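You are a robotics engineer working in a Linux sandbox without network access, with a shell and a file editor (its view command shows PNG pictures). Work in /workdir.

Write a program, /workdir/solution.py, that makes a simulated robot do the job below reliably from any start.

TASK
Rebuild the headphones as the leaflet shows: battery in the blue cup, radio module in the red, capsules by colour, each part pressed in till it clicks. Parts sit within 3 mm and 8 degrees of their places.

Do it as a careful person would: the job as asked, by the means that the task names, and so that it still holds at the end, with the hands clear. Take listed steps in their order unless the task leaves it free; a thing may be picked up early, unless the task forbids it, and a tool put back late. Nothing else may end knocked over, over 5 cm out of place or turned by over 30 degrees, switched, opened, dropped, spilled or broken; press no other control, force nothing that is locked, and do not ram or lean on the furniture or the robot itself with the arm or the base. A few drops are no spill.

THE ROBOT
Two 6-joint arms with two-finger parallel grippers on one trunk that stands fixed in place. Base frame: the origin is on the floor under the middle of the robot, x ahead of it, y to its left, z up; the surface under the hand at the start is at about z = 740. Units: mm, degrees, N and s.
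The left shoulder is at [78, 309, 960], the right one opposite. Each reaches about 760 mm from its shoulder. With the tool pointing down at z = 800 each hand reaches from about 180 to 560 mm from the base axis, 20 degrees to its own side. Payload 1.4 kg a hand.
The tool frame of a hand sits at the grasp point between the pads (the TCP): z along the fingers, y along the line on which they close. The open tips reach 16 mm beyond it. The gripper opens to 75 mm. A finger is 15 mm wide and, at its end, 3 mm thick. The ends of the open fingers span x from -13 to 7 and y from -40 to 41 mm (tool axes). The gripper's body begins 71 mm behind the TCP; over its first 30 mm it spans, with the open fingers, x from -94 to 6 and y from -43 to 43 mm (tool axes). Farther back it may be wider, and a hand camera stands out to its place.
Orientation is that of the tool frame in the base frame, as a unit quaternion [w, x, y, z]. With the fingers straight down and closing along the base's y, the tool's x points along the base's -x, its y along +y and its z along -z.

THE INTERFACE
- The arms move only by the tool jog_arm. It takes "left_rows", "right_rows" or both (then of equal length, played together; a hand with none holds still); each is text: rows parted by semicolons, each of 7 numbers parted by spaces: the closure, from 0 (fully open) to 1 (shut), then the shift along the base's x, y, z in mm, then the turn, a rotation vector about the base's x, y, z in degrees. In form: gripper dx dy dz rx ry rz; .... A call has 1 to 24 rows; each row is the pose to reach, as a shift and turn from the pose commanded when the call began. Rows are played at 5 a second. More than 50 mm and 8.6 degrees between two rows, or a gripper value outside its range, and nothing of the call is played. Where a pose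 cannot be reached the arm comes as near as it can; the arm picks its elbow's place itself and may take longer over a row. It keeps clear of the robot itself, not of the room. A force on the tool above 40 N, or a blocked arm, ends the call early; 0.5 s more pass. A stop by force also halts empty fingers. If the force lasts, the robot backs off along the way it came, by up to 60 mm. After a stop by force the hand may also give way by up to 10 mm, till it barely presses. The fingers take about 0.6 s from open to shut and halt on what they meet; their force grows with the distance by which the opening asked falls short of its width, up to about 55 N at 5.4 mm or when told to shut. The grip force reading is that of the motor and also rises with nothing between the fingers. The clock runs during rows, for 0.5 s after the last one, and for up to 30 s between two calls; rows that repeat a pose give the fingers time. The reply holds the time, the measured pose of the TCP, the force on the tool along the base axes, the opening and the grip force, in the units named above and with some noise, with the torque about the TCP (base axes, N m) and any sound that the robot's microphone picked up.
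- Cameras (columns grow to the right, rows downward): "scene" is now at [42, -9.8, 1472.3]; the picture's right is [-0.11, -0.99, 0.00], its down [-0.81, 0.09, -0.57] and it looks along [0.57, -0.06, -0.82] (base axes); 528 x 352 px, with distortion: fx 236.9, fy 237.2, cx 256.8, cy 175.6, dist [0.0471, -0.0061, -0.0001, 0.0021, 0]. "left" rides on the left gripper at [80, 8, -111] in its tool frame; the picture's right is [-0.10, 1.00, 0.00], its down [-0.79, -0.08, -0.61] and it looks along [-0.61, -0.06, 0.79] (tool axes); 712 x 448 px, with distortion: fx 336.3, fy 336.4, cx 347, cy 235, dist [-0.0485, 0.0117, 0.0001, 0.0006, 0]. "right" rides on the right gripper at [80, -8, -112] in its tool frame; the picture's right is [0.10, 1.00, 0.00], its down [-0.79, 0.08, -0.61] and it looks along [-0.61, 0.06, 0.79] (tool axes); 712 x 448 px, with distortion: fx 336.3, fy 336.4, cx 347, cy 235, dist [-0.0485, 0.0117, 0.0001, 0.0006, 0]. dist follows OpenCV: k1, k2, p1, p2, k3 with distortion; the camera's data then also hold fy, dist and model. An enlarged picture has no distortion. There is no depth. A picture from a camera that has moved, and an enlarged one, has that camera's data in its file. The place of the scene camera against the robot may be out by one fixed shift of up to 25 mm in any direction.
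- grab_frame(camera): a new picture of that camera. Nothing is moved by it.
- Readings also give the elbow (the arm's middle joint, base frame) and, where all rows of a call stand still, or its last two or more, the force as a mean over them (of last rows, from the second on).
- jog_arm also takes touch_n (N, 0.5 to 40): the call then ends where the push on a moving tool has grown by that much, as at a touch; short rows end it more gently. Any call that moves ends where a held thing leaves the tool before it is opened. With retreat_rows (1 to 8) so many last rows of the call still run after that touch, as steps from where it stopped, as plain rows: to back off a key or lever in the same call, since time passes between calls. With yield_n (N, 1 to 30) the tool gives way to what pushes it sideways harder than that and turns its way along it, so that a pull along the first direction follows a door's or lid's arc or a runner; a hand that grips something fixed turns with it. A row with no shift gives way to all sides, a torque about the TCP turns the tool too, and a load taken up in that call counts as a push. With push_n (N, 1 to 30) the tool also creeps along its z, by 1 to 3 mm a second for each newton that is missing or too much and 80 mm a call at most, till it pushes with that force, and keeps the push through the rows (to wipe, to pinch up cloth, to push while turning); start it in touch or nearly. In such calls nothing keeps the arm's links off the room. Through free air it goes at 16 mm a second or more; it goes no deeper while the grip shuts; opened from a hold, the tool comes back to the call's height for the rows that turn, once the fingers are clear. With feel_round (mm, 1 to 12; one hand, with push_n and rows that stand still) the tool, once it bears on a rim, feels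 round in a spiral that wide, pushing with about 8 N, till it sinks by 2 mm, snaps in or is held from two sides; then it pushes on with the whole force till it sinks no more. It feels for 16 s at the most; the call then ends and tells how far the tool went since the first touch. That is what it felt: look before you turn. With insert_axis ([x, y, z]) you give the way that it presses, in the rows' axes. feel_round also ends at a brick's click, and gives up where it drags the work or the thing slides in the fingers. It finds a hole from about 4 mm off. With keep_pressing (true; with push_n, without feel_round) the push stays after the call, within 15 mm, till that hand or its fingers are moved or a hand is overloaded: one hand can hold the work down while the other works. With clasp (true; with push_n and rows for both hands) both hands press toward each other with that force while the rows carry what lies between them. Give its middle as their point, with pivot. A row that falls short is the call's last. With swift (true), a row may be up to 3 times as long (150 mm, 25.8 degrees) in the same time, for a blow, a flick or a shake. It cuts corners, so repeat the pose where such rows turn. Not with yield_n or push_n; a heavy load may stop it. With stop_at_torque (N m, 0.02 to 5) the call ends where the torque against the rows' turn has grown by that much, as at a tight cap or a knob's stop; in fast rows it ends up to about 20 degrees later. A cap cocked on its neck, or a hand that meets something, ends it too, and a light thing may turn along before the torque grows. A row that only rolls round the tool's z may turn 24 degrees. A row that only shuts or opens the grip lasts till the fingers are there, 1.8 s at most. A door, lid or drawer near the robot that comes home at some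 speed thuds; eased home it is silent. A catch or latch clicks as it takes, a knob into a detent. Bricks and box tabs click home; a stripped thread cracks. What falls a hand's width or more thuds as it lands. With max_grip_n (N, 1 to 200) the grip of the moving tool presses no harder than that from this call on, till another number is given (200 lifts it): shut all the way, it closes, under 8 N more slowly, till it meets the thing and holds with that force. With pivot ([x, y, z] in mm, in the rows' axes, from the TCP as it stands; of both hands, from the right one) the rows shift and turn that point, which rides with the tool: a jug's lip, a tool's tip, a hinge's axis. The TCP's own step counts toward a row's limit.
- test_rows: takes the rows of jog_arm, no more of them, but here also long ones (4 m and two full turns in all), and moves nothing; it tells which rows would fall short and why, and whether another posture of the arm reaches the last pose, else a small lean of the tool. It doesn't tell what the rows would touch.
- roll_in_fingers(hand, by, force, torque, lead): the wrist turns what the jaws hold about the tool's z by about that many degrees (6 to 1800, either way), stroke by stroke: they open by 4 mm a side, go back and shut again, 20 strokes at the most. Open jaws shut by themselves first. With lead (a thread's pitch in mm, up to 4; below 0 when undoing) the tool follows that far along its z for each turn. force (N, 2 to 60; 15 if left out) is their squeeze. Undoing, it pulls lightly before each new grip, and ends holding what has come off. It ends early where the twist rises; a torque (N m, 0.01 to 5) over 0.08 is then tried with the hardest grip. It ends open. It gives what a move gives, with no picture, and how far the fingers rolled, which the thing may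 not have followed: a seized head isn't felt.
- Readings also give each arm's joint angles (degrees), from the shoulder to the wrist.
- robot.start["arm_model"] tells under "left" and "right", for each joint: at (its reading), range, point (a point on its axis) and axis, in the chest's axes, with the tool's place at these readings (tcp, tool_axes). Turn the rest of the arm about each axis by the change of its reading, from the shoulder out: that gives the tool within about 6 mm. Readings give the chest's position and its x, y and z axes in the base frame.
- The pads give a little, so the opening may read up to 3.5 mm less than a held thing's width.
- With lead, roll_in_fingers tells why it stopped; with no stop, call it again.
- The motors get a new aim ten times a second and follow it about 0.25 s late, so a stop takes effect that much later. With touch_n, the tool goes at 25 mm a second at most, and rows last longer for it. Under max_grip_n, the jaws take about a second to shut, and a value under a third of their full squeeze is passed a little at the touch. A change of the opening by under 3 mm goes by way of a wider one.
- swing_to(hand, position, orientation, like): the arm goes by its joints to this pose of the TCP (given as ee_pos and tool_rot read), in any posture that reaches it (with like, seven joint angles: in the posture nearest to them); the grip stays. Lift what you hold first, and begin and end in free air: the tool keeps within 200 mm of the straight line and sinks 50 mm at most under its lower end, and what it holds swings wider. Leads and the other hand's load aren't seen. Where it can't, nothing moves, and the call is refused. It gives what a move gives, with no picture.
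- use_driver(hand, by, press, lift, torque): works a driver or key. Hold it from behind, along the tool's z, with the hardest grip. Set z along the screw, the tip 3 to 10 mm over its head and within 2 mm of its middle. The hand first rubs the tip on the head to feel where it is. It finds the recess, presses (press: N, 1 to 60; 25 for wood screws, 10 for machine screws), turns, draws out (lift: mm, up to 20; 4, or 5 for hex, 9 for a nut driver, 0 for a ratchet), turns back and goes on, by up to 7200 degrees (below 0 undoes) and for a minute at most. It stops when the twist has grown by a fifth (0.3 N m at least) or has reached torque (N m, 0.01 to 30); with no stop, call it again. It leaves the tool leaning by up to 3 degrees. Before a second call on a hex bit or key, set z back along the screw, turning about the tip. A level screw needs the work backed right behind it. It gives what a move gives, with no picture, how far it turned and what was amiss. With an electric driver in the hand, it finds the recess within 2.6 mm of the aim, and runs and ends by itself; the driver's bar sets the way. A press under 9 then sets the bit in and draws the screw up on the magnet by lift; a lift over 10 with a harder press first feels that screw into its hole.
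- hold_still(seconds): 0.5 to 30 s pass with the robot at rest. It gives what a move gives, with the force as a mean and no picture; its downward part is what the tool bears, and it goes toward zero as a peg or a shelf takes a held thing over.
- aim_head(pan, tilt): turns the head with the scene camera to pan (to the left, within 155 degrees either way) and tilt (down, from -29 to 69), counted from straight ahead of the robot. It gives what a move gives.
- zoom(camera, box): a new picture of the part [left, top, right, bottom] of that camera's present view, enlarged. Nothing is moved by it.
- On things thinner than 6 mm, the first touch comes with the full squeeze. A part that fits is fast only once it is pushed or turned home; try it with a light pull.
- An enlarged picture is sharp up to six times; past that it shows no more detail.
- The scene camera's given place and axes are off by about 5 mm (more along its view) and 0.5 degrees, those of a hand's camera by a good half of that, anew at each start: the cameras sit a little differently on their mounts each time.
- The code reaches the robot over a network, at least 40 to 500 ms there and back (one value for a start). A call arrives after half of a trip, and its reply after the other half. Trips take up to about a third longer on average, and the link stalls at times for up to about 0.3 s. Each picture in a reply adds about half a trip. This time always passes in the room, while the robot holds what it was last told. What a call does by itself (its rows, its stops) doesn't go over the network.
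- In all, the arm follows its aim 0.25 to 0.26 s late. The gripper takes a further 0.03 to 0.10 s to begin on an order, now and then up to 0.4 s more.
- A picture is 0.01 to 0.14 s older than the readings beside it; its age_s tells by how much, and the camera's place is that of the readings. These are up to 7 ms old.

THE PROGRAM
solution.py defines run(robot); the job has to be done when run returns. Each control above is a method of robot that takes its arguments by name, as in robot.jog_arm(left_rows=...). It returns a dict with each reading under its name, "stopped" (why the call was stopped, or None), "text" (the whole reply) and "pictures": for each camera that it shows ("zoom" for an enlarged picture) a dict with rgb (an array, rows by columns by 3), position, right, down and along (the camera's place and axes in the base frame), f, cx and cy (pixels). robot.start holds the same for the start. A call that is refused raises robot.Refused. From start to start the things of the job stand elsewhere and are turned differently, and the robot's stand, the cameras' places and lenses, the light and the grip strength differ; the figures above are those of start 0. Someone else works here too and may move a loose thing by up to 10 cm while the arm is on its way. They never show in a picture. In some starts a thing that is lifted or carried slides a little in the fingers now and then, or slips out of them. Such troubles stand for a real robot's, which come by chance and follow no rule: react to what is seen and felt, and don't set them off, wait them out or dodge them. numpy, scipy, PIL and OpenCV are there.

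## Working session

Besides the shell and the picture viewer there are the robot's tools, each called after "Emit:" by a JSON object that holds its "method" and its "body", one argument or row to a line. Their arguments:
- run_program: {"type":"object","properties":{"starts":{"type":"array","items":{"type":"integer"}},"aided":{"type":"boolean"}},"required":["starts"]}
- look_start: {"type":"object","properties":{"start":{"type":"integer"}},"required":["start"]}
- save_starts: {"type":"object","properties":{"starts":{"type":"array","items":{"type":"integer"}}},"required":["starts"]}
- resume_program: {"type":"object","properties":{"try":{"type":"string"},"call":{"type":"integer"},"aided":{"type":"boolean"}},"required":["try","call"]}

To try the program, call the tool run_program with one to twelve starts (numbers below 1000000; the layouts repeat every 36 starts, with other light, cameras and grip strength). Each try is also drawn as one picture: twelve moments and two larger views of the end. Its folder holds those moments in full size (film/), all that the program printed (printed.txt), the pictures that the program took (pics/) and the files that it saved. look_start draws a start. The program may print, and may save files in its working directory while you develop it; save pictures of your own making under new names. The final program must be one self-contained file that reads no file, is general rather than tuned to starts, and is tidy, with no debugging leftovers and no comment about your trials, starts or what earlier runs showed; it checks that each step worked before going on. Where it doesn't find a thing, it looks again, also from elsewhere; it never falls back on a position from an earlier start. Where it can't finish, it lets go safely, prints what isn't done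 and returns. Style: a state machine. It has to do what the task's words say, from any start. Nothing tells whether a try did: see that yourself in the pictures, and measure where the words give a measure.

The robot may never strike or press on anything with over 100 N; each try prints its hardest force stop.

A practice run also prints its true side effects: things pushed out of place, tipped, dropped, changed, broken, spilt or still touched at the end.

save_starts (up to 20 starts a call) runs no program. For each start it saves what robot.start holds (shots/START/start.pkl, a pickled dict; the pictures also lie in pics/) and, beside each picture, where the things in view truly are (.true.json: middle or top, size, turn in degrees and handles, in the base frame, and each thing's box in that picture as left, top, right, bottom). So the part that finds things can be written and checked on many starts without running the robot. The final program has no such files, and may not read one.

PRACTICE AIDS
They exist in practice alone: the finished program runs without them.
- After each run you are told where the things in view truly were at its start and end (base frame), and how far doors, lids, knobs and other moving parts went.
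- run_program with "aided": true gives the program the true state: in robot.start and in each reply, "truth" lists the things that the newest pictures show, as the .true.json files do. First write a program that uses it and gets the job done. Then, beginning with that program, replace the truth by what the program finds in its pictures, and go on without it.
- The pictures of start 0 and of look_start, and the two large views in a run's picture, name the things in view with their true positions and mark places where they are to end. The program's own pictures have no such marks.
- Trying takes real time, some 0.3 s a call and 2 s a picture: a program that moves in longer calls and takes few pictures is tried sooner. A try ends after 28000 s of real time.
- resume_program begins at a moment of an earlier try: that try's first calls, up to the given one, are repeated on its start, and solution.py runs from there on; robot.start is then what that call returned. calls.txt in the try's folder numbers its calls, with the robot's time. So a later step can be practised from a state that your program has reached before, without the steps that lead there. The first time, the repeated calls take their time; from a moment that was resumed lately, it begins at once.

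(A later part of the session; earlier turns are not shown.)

View /workdir/a.png

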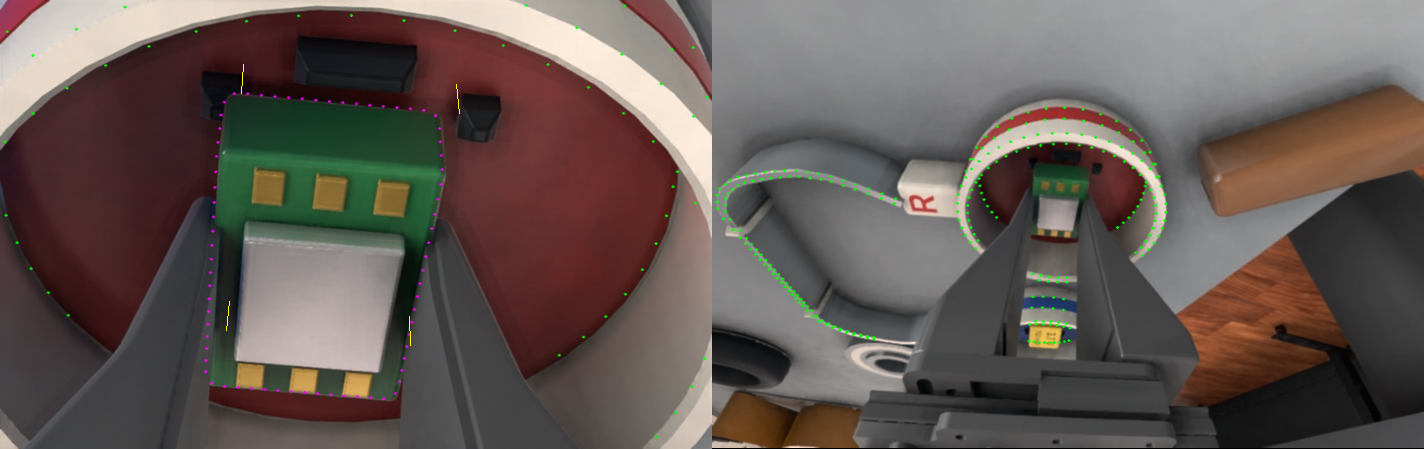

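```bash
cd /workdir; ls; wc -l src/*.py dev/*.py; cat src/a_head.py src/b_shapes.py
```

```text
a.png
b.png
dev
pics
runs
shots
solution.py
src
start0
   106 src/a_head.py
    99 src/b_shapes.py
   239 src/c_vision.py
   303 src/d_arm.py
   299 src/e_things.py
   219 src/f_plan.py
   282 src/g_job.py
    27 dev/brief.py
    42 dev/c1.py
    47 dev/devjob.py
    50 dev/devlog.py
    47 dev/e1.py
    11 dev/e2.py
    55 dev/e3.py
    13 dev/e4.py
    13 dev/e5.py
    22 dev/e6.py
    17 dev/e7.py
    23 dev/e8.py
     5 dev/ed.py
    22 dev/f1.py
    35 dev/f2.py
    25 dev/g1.py
   140 dev/g2.py
     9 dev/g3.py
    69 dev/geo.py
    33 dev/h1.py
    15 dev/k1.py
    25 dev/k2.py
    42 dev/lay.py
    84 dev/lib.py
     3 dev/load.py
    12 dev/mont.py
    18 dev/off.py
    25 dev/p1.py
    17 dev/s1.py
    16 dev/s2.py
    15 dev/sv.py
  2524 total
"""Rebuilds the cordless headphones in the order of the leaflet.

Units are mm, degrees and N. Poses are 4 x 4 matrices. The pose of a thing has its origin in the
middle of its foot; that of the frame lies between the cups, x towards the red cup and y towards
the band.
"""
import re
from dataclasses import dataclass, field
from itertools import product

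import cv2
import numpy as np
from scipy.linalg import block_diag
from scipy.spatial.transform import Rotation

TABLE = 740.0
UP = np.array([0.0, 0.0, 1.0])


# ---------------------------------------------------------------------------- poses

def pose(shift=(0, 0, 0), turn=(0, 0, 0)):
    """The pose with this position and rotation vector."""
    matrix = np.eye(4)
    matrix[:3, :3] = cv2.Rodrigues(np.radians(np.asarray(turn, float)))[0]
    matrix[:3, 3] = shift
    return matrix


def flat(x, y, yaw=0.0, z=TABLE):
    return pose((x, y, z), (0, 0, yaw))


def twist(matrix):
    """Position and rotation vector of a pose."""
    turn = Rotation.from_matrix(matrix[:3, :3]).as_rotvec(degrees=True)
    return np.concatenate([matrix[:3, 3], turn])


def inverse(matrix):
    result = np.eye(4)
    result[:3, :3] = matrix[:3, :3].T
    result[:3, 3] = -matrix[:3, 3] @ matrix[:3, :3]
    return result


def apply(matrix, points):
    """Points under a pose. A stack of poses gives a stack of results."""
    points = np.asarray(points, float)
    shift = matrix[..., :3, 3] if points.ndim == 1 or matrix.ndim == 2 else matrix[..., None, :3, 3]
    return points @ np.swapaxes(matrix[..., :3, :3], -1, -2) + shift


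def raised(matrix, height):
    return pose((0, 0, height)) @ matrix


def nudged(matrix, step):
    """The pose shifted, and turned about its own origin, along the outer axes."""
    result = pose(turn=step[3:]) @ matrix
    result[:3, 3] = matrix[:3, 3] + step[:3]
    return result


def gap(start, end):
    """The step for which nudged(start, step) is end."""
    step = twist(end @ inverse(start))
    step[:3] = end[:3, 3] - start[:3, 3]
    return step


def carried(lever):
    """Turns a small step at one point into the same step at a point that lies lever from it."""
    matrix = np.eye(6)
    matrix[:3, 3:] = np.radians(np.cross(np.eye(3), lever)).T
    return matrix


def in_axes(matrix):
    """Turns a small step along the outer axes into one along the axes of the pose."""
    return np.kron(np.eye(2), matrix[:3, :3].T)


def yaw_of(matrix):
    return np.degrees(np.arctan2(matrix[1, 0], matrix[0, 0]))


def tilt_of(matrix):
    return np.degrees(np.arccos(np.clip(matrix[2, 2], -1, 1)))


def wrapped(angle, period=360.0):
    return (angle + period / 2) % period - period / 2


def norm(vectors):
    return np.linalg.norm(vectors, axis=-1)


def dot(first, second):
    return (first * second).sum(-1)


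def unit(vectors):
    return vectors / np.maximum(norm(vectors), 1e-9)[..., None]


# ---------------------------------------------------------------------------- shapes

@dataclass
class Shape:
    """What a camera can see of a thing.

    edges: (points, tangents, outward directions, colour on the inner side)
    bodies: (corners of a convex body, its colour), seen by their outline
    tubes: (x, y, inner radius, outer radius, bottom, top), which hide what lies behind them
    """
    edges: list = field(default_factory=list)
    bodies: list = field(default_factory=list)
    tubes: list = field(default_factory=list)

    def __add__(self, other):
        return Shape(self.edges + other.edges, self.bodies + other.bodies, self.tubes + other.tubes)

    def moved(self, x, y, z):
        shift = np.array([x, y, z], float)
        return Shape([(points + shift, *rest) for points, *rest in self.edges],
                     [(corners + shift, colour) for corners, colour in self.bodies],
                     [(a + x, b + y, inner, outer, low + z, high + z)
                      for a, b, inner, outer, low, high in self.tubes])

    def hidden(self, points, eye):
        """Which of the points a tube hides from the eye."""
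        result = np.zeros(len(points), bool)
        slope = (eye[:2] - points[:, :2]) / np.maximum(eye[2] - points[:, 2:], 1.0)
        for x, y, inner, outer, low, high in self.tubes:
            first, last = np.maximum(low - points[:, 2], 0.4), high - points[:, 2]
            foot = points[:, :2] - (x, y)
            nearest = -(foot * slope).sum(1) / np.maximum((slope ** 2).sum(1), 1e-9)
            radii = [norm(foot + slope * rise[:, None])
                     for rise in (np.clip(nearest, first, np.maximum(first, last)), first, last)]
            result |= (last > first) & (radii[0] < outer) & (np.maximum(*radii[1:]) > inner)
        return result

    def seen_from(self, eye):
        """Points, tangents, outward directions and colours of the edges that the eye sees."""
        pieces = self.edges + [(*outline(corners, eye), colour) for corners, colour in self.bodies]
        points, tangents, outward = (np.vstack([piece[i] for piece in pieces]) for i in range(3))
        colours = np.concatenate([[piece[3]] * len(piece[0]) for piece in pieces])
        shown = ~self.hidden(points, eye)
        return points[shown], tangents[shown], outward[shown], colours[shown]


def hull_of(points):
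    return cv2.convexHull(points.astype(np.float32))[:, 0]


def depth_in(hull, points):
    """How far the points lie inside a flat convex hull."""
    sides = unit(np.roll(hull, -1, 0) - hull)
    return dot(points[..., None, :] - hull, np.column_stack([-sides[:, 1], sides[:, 0]])).min(-1)


def outline(corners, eye, count=72):
    """Evenly spread points on the outline of a convex body, with their directions."""
    ahead = unit(corners.mean(0) - eye)
    across = np.linalg.svd(ahead[None])[2][1:]
    rays = corners - eye
    drawn = 1000 * rays @ across.T / (rays @ ahead)[:, None]
    hull = cv2.convexHull(drawn.astype(np.float32), returnPoints=False)[:, 0]
    following = np.roll(hull, -1)
    lengths = norm(drawn[following] - drawn[hull])
    ends = np.cumsum(lengths)
    along = (np.arange(count) + 0.5) / count * ends[-1]
    side = np.searchsorted(ends, along)
    stretch = corners[following[side]] - corners[hull[side]]
    points = corners[following[side]] - stretch * ((ends[side] - along) / lengths[side])[:, None]
    return points, unit(stretch), unit(points - corners.mean(0))


def circle(radius, z, colour, count=56, outward=None):
    angles = (np.arange(count) + 0.5) * 2 * np.pi / count
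    radial = np.column_stack([np.cos(angles), np.sin(angles), np.zeros(count)])
    across = radial if outward is None else np.tile(np.array(outward, float), (count, 1))
    return radial * radius + (0, 0, z), np.cross((0, 0, 1), radial), across, colour


def line(start, end, outward, colour, count=6):
    start, end = np.array(start, float), np.array(end, float)
    points = start + (np.arange(count)[:, None] + 0.5) / count * (end - start)
    return points, np.tile(unit(end - start), (count, 1)), np.tile(np.array(outward, float), (count, 1)), colour


def lathe(*profile):
    """Corners of a round body, from (radius, height) pairs."""
    return np.vstack([circle(radius, z, None, 48)[0] for radius, z in profile])


def block(length, width, height, rounding):
    """Corners of a box with rounded edges."""
    steps = np.radians([0, 30, 60, 90])
    ball = np.array([(np.cos(e) * np.cos(a), np.cos(e) * np.sin(a), np.sin(e)) for e in steps for a in steps])
    corner = np.array([length, width, height]) / 2 - rounding + rounding * ball
    signs = [(a, b, c) for a in (1, -1) for b in (1, -1) for c in (1, -1)]
    return np.vstack([corner * sign for sign in signs]) + (0, 0, height / 2)
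```

```bash
cd /workdir; cat src/c_vision.py
```

```text
# ---------------------------------------------------------------------------- pictures

COLOURS = {
    "red": lambda r, g, b: np.minimum(r - g, r + b - 2 * g),
    "blue": lambda r, g, b: b - g,
    "yellow": lambda r, g, b: np.minimum(r, g) - b - np.maximum(r - g, 0) / 2,
    "green": lambda r, g, b: g - np.maximum(r, b),
    "brown": lambda r, g, b: r - b,
}
CONTRAST = 0.2
BLEEDING = 0.6


class View:
    """One picture, as maps that tell how much of each colour its pixels have."""

    def __init__(self, picture, balance):
        self.rgb = cv2.GaussianBlur(picture["rgb"].astype(np.float32) * np.float32(balance), (0, 0), 0.7)
        self.size = np.array(self.rgb.shape[1::-1])
        self.focal = np.array([picture["f"], picture.get("fy", picture["f"])])
        self.centre = np.array([picture["cx"], picture["cy"]])
        self.dist = np.array(picture.get("dist", np.zeros(5)), float)
        self.maps = {}

    def project(self, points):
        xy = points[..., :2] / np.maximum(points[..., 2:], 1.0)
        k1, k2, p1, p2, k3 = self.dist
        square = np.minimum((xy ** 2).sum(-1, keepdims=True), 3.0)
        skew = 2 * (xy @ (p2, p1))[..., None]
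        radial = 1 + square * (k1 + square * (k2 + square * k3))
        return (xy * (radial + skew) + square * (p2, p1)) * self.focal + self.centre

    def contains(self, pixels, margin=4):
        return ((pixels >= margin) & (pixels <= self.size - 1 - margin)).all(-1)

    def map(self, colour):
        """'light', 'dark', one of COLOURS, or 'not' and one of these."""
        if colour not in self.maps:
            r, g, b = cv2.split(self.rgb)
            total = r + g + b + 30
            if colour == "dark" or colour.startswith("not "):
                self.maps[colour] = -self.map("light" if colour == "dark" else colour[4:])
            elif colour == "light":
                self.maps[colour] = np.sqrt(total) / 10
            else:
                self.maps[colour] = np.clip(3 * COLOURS[colour](r, g, b) / total, 0, 0.9)
        return self.maps[colour]

    def sample(self, colours, pixels):
        """For each row of pixels, the values in the map of that row's colour."""
        values = np.zeros(pixels.shape[:-1], np.float32)
        for colour in set(colours):
            rows = colours == colour
            values[rows] = cv2.remap(self.map(colour), pixels[rows].astype(np.float32), None,
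                                     cv2.INTER_LINEAR, borderMode=cv2.BORDER_REPLICATE)
        return values


@dataclass
class Fit:
    """A thing's pose in the camera, what the picture says of it, and the share of edges found."""
    pose: np.ndarray
    information: np.ndarray
    pull: np.ndarray
    share: float
    count: int

    @property
    def score(self):
        return self.share * self.count / (self.count + 15)

    def good(self, share, count=25):
        return self.share >= share and self.count >= count


class Shot:
    """The pictures that one camera took from one place, from the widest to the most enlarged."""

    def __init__(self, views, covers=()):
        self.views = views
        self.covers = list(covers)

    def covered(self, points):
        """Which points (in the camera's frame) lie behind one of the convex covers."""
        result = np.zeros(len(points), bool)
        xy = points[:, :2] / np.maximum(points[:, 2:], 1.0)
        for corners in self.covers:
            result |= depth_in(hull_of(corners[:, :2] / np.maximum(corners[:, 2:], 1.0)), xy) > -0.012
        return result

    def edges(self, shape, placed):
        """Yields, for each view, the edge points that it shows best.

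        With them come their pixels, outward normals, colours, and pixels per mm.
        """
        points, tangents, outward, colours = shape.seen_from(inverse(placed)[:3, 3])
        seen = apply(placed, points)
        left = (seen[:, 2] > 30) & ~self.covered(seen)
        for view in reversed(self.views):
            pixels = view.project(seen)
            own = left & view.contains(pixels)
            left &= ~own
            if own.any():
                along, out = (view.project(apply(placed, points[own] + 0.1 * step[own])) - pixels[own]
                              for step in (tangents, outward))
                normals = unit(along[:, ::-1] * (1, -1))
                normals *= np.sign((normals * out).sum(1))[:, None]
                yield view, points[own], pixels[own], normals, colours[own], view.focal[0] / seen[own, 2]

    def slide(self, shape, placed, reach):
        """The best score of the shape, moved by up to reach in its own plane, and its pose there."""
        steps = np.arange(-reach, reach + 0.1, 1.5)
        shifts = np.stack(np.meshgrid(steps, steps, [0.0]), -1).reshape(-1, 3)
        score, count = np.zeros(len(shifts)), 0
        for view, points, pixels, normals, colours, scale in self.edges(shape, placed):
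            per_mm = np.stack([view.project(apply(placed, points + axis)) - pixels for axis in np.eye(3)], 1)
            moved = pixels[:, None] + shifts @ per_mm
            side = (normals * np.maximum(1.6 * scale, 1.2)[:, None])[:, None]
            contrast = view.sample(colours, moved - side) - view.sample(colours, moved + side)
            score += np.tanh(contrast / CONTRAST).sum(0)
            count += len(points)
        best = np.argmax(score - 0.002 * count * norm(shifts))
        return score[best] / (count + 20), placed @ pose(shifts[best])

    def measure(self, shape, placed, reach):
        """Looks for each edge within reach: its offset, the offset's gradient, noise and strength.

        The gradient is by the pose, and by the pixels that a colour bleeds over its edge.
        """
        found = []
        for view, points, pixels, normals, colours, scale in self.edges(shape, placed):
            span = max(reach * np.median(scale), 2.0)
            steps = np.arange(-span - 1.5, span + 1.6, 0.5)
            across = (pixels[:, None] + steps[:, None] * normals[:, None]).astype(np.float32)
            drop, change = (profile[:, :-6] - profile[:, 6:] for profile in (
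                view.sample(colours, across), cv2.remap(view.rgb, across, None, cv2.INTER_LINEAR)))
            steps, rows = steps[3:-3], np.arange(len(points))
            peak = np.argmax(np.tanh(drop / (2 * CONTRAST)) * np.exp(-0.5 * (steps / span) ** 2), 1)
            strength = drop[rows, peak] / CONTRAST
            drop = dot(change, unit(change[rows, peak])[:, None])
            for _ in range(4):
                peak = np.clip(peak, 1, len(steps) - 2)
                peak += np.argmax([drop[rows, peak + k] for k in (-1, 0, 1)], 0) - 1
            inside = (peak > 0) & (peak < len(steps) - 1)
            peak = np.clip(peak, 1, len(steps) - 2)
            before, top, after = (drop[rows, peak + k] for k in (-1, 0, 1))
            offset = steps[peak] + np.clip(0.25 * (before - after) / np.minimum(before - 2 * top + after, -1e-6), -0.5, 0.5)
            bleeding = [-1 if colour.startswith(("dark", "not ")) else 1 for colour in colours]
            gradient = np.column_stack([dot(view.project(apply(placed @ small, points)) - pixels, normals) / 0.01
                                        for small in SMALL_STEPS] + [bleeding])
            noise = np.hypot(0.1, 0.25 / scale)
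            found.append((offset / scale, gradient / scale[:, None], noise, strength * inside))
        return [np.concatenate(column) for column in zip(*found)]

    def fit(self, shape, start, prior, spread):
        """Draws the shape onto its edges. spread is the covariance of the prior pose, in its own axes."""
        placed, belief = start, np.linalg.inv(block_diag(spread, BLEEDING ** 2))
        for reach in (2.5, 2.0, 1.5, 1.0, 0.7, 0.6):
            measured = self.measure(shape, placed, reach)
            if not measured:
                return Fit(prior, np.zeros((6, 6)), np.zeros(6), 0.0, 0)
            offset, gradient, noise, strength = measured
            trust = np.clip(2 * strength - 0.3, 0, 1) / (4 * noise ** 2)
            off_prior, step = np.append(twist(inverse(prior) @ placed), 0), np.zeros(7)
            for _ in range(4):
                rest = offset - gradient @ step
                weight = trust / (1 + (rest / np.hypot(noise, 0.3 * reach)) ** 2) ** 2
                information = gradient.T @ (gradient * weight[:, None])
                step = np.linalg.solve(information + belief, gradient.T @ (weight * offset) - belief @ off_prior)
            placed = placed @ pose(step[:3], step[3:6])
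        rest = offset - gradient @ step
        good = (abs(rest) < 0.2 + 2 * noise) & (strength > 0.25)
        information = information[:6, :6] - np.outer(information[:6, 6], information[6, :6]) / (information + belief)[6, 6]
        return Fit(placed, information, gradient[:, :6].T @ (weight * rest), good.mean(), int(good.sum()))

    def best_fit(self, shape, starts, reach, prior, spread):
        """The best fit from the likeliest of the starts. Without a prior, each start is its own."""
        slid = sorted((self.slide(shape, start, reach) for start in starts), key=lambda found: -found[0])
        fits = []
        for _, start in slid[:3]:
            fit = self.fit(shape, start, start if prior is None else prior, spread)
            if 0.25 < fit.share < 0.8:
                again = self.slide(shape, fit.pose, 3)[1]
                fits.append(self.fit(shape, again, again if prior is None else prior, spread))
            fits.append(fit)
        return max(fits, key=lambda fit: fit.score)

    def shows(self, placed):
        """Whether the origin of a pose in the camera is in plain view."""
        point = placed[None, :3, 3]
        return point[0, 2] > 30 and self.views[0].contains(self.views[0].project(point), 20)[0] and not self.covered(point)[0]

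    def spots(self, camera, mark, middle, reach):
        """Places on the table within reach of middle where a ring-shaped mark shows, best first."""
        colour, height, inner, outer, beyond = mark
        steps = np.arange(-reach - 60, reach + 60.1, 2.0)
        grid = np.stack(np.meshgrid(middle[0] + steps, middle[1] + steps, [TABLE + height]), -1)[:, :, 0]
        seen = apply(inverse(camera), grid)
        plan, shown = np.zeros(grid.shape[:2], np.float32), np.zeros(grid.shape[:2], bool)
        for view in self.views:
            pixels = view.project(seen).astype(np.float32)
            own = view.contains(pixels, 1) & (seen[..., 2] > 30)
            plan[own] = cv2.remap(view.map(colour), pixels, None, cv2.INTER_LINEAR)[own]
            shown |= own
        if not shown.any():
            return []
        plan[~shown] = np.median(plan[shown])
        radius = 2.0 * np.hypot(*np.mgrid[-31:32, -31:32])
        zones = [(radius >= inner) & (radius <= outer), (radius > beyond) & (radius < beyond + 9)]
        if inner > 0:
            zones.append((radius < inner - 2) & (radius > inner - 11))
        means = [cv2.filter2D(plan, -1, zone.astype(np.float32) / zone.sum()) for zone in zones]
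        around = cv2.filter2D(plan ** 2, -1, zones[1].astype(np.float32) / zones[1].sum()) - means[1] ** 2
        score = means[0] - np.max(means[1:], 0) - 0.5 * np.sqrt(abs(around))
        peaks = (score >= cv2.dilate(score, np.ones((9, 9)))) & (score > 0) & shown
        peaks &= norm(grid[..., :2] - middle[:2]) <= reach
        return grid[peaks][np.argsort(-score[peaks])][:, :2]


SMALL_STEPS = [pose(step[:3], step[3:]) for step in 0.01 * np.eye(6)]


def camera_pose(picture):
    """Where the readings put the camera of this picture."""
    matrix = np.eye(4)
    axes = np.column_stack([picture[name] for name in ("right", "down", "along")])
    matrix[:3, :3] = Rotation.from_matrix(axes).as_matrix()
    matrix[:3, 3] = picture["position"]
    return matrix


def white_balance(rgb):
    """Gains that make the table, the commonest grey of a picture, a middle grey."""
    pixels = rgb[::4, ::4].reshape(-1, 3).astype(float)
    level = pixels.mean(1)
    grey = (level > 55) & (level < 215) & (np.ptp(pixels, axis=1) < 0.35 * level)
    return 125 / np.median(pixels[grey] if grey.sum() > 100 else pixels + 1, axis=0)
```

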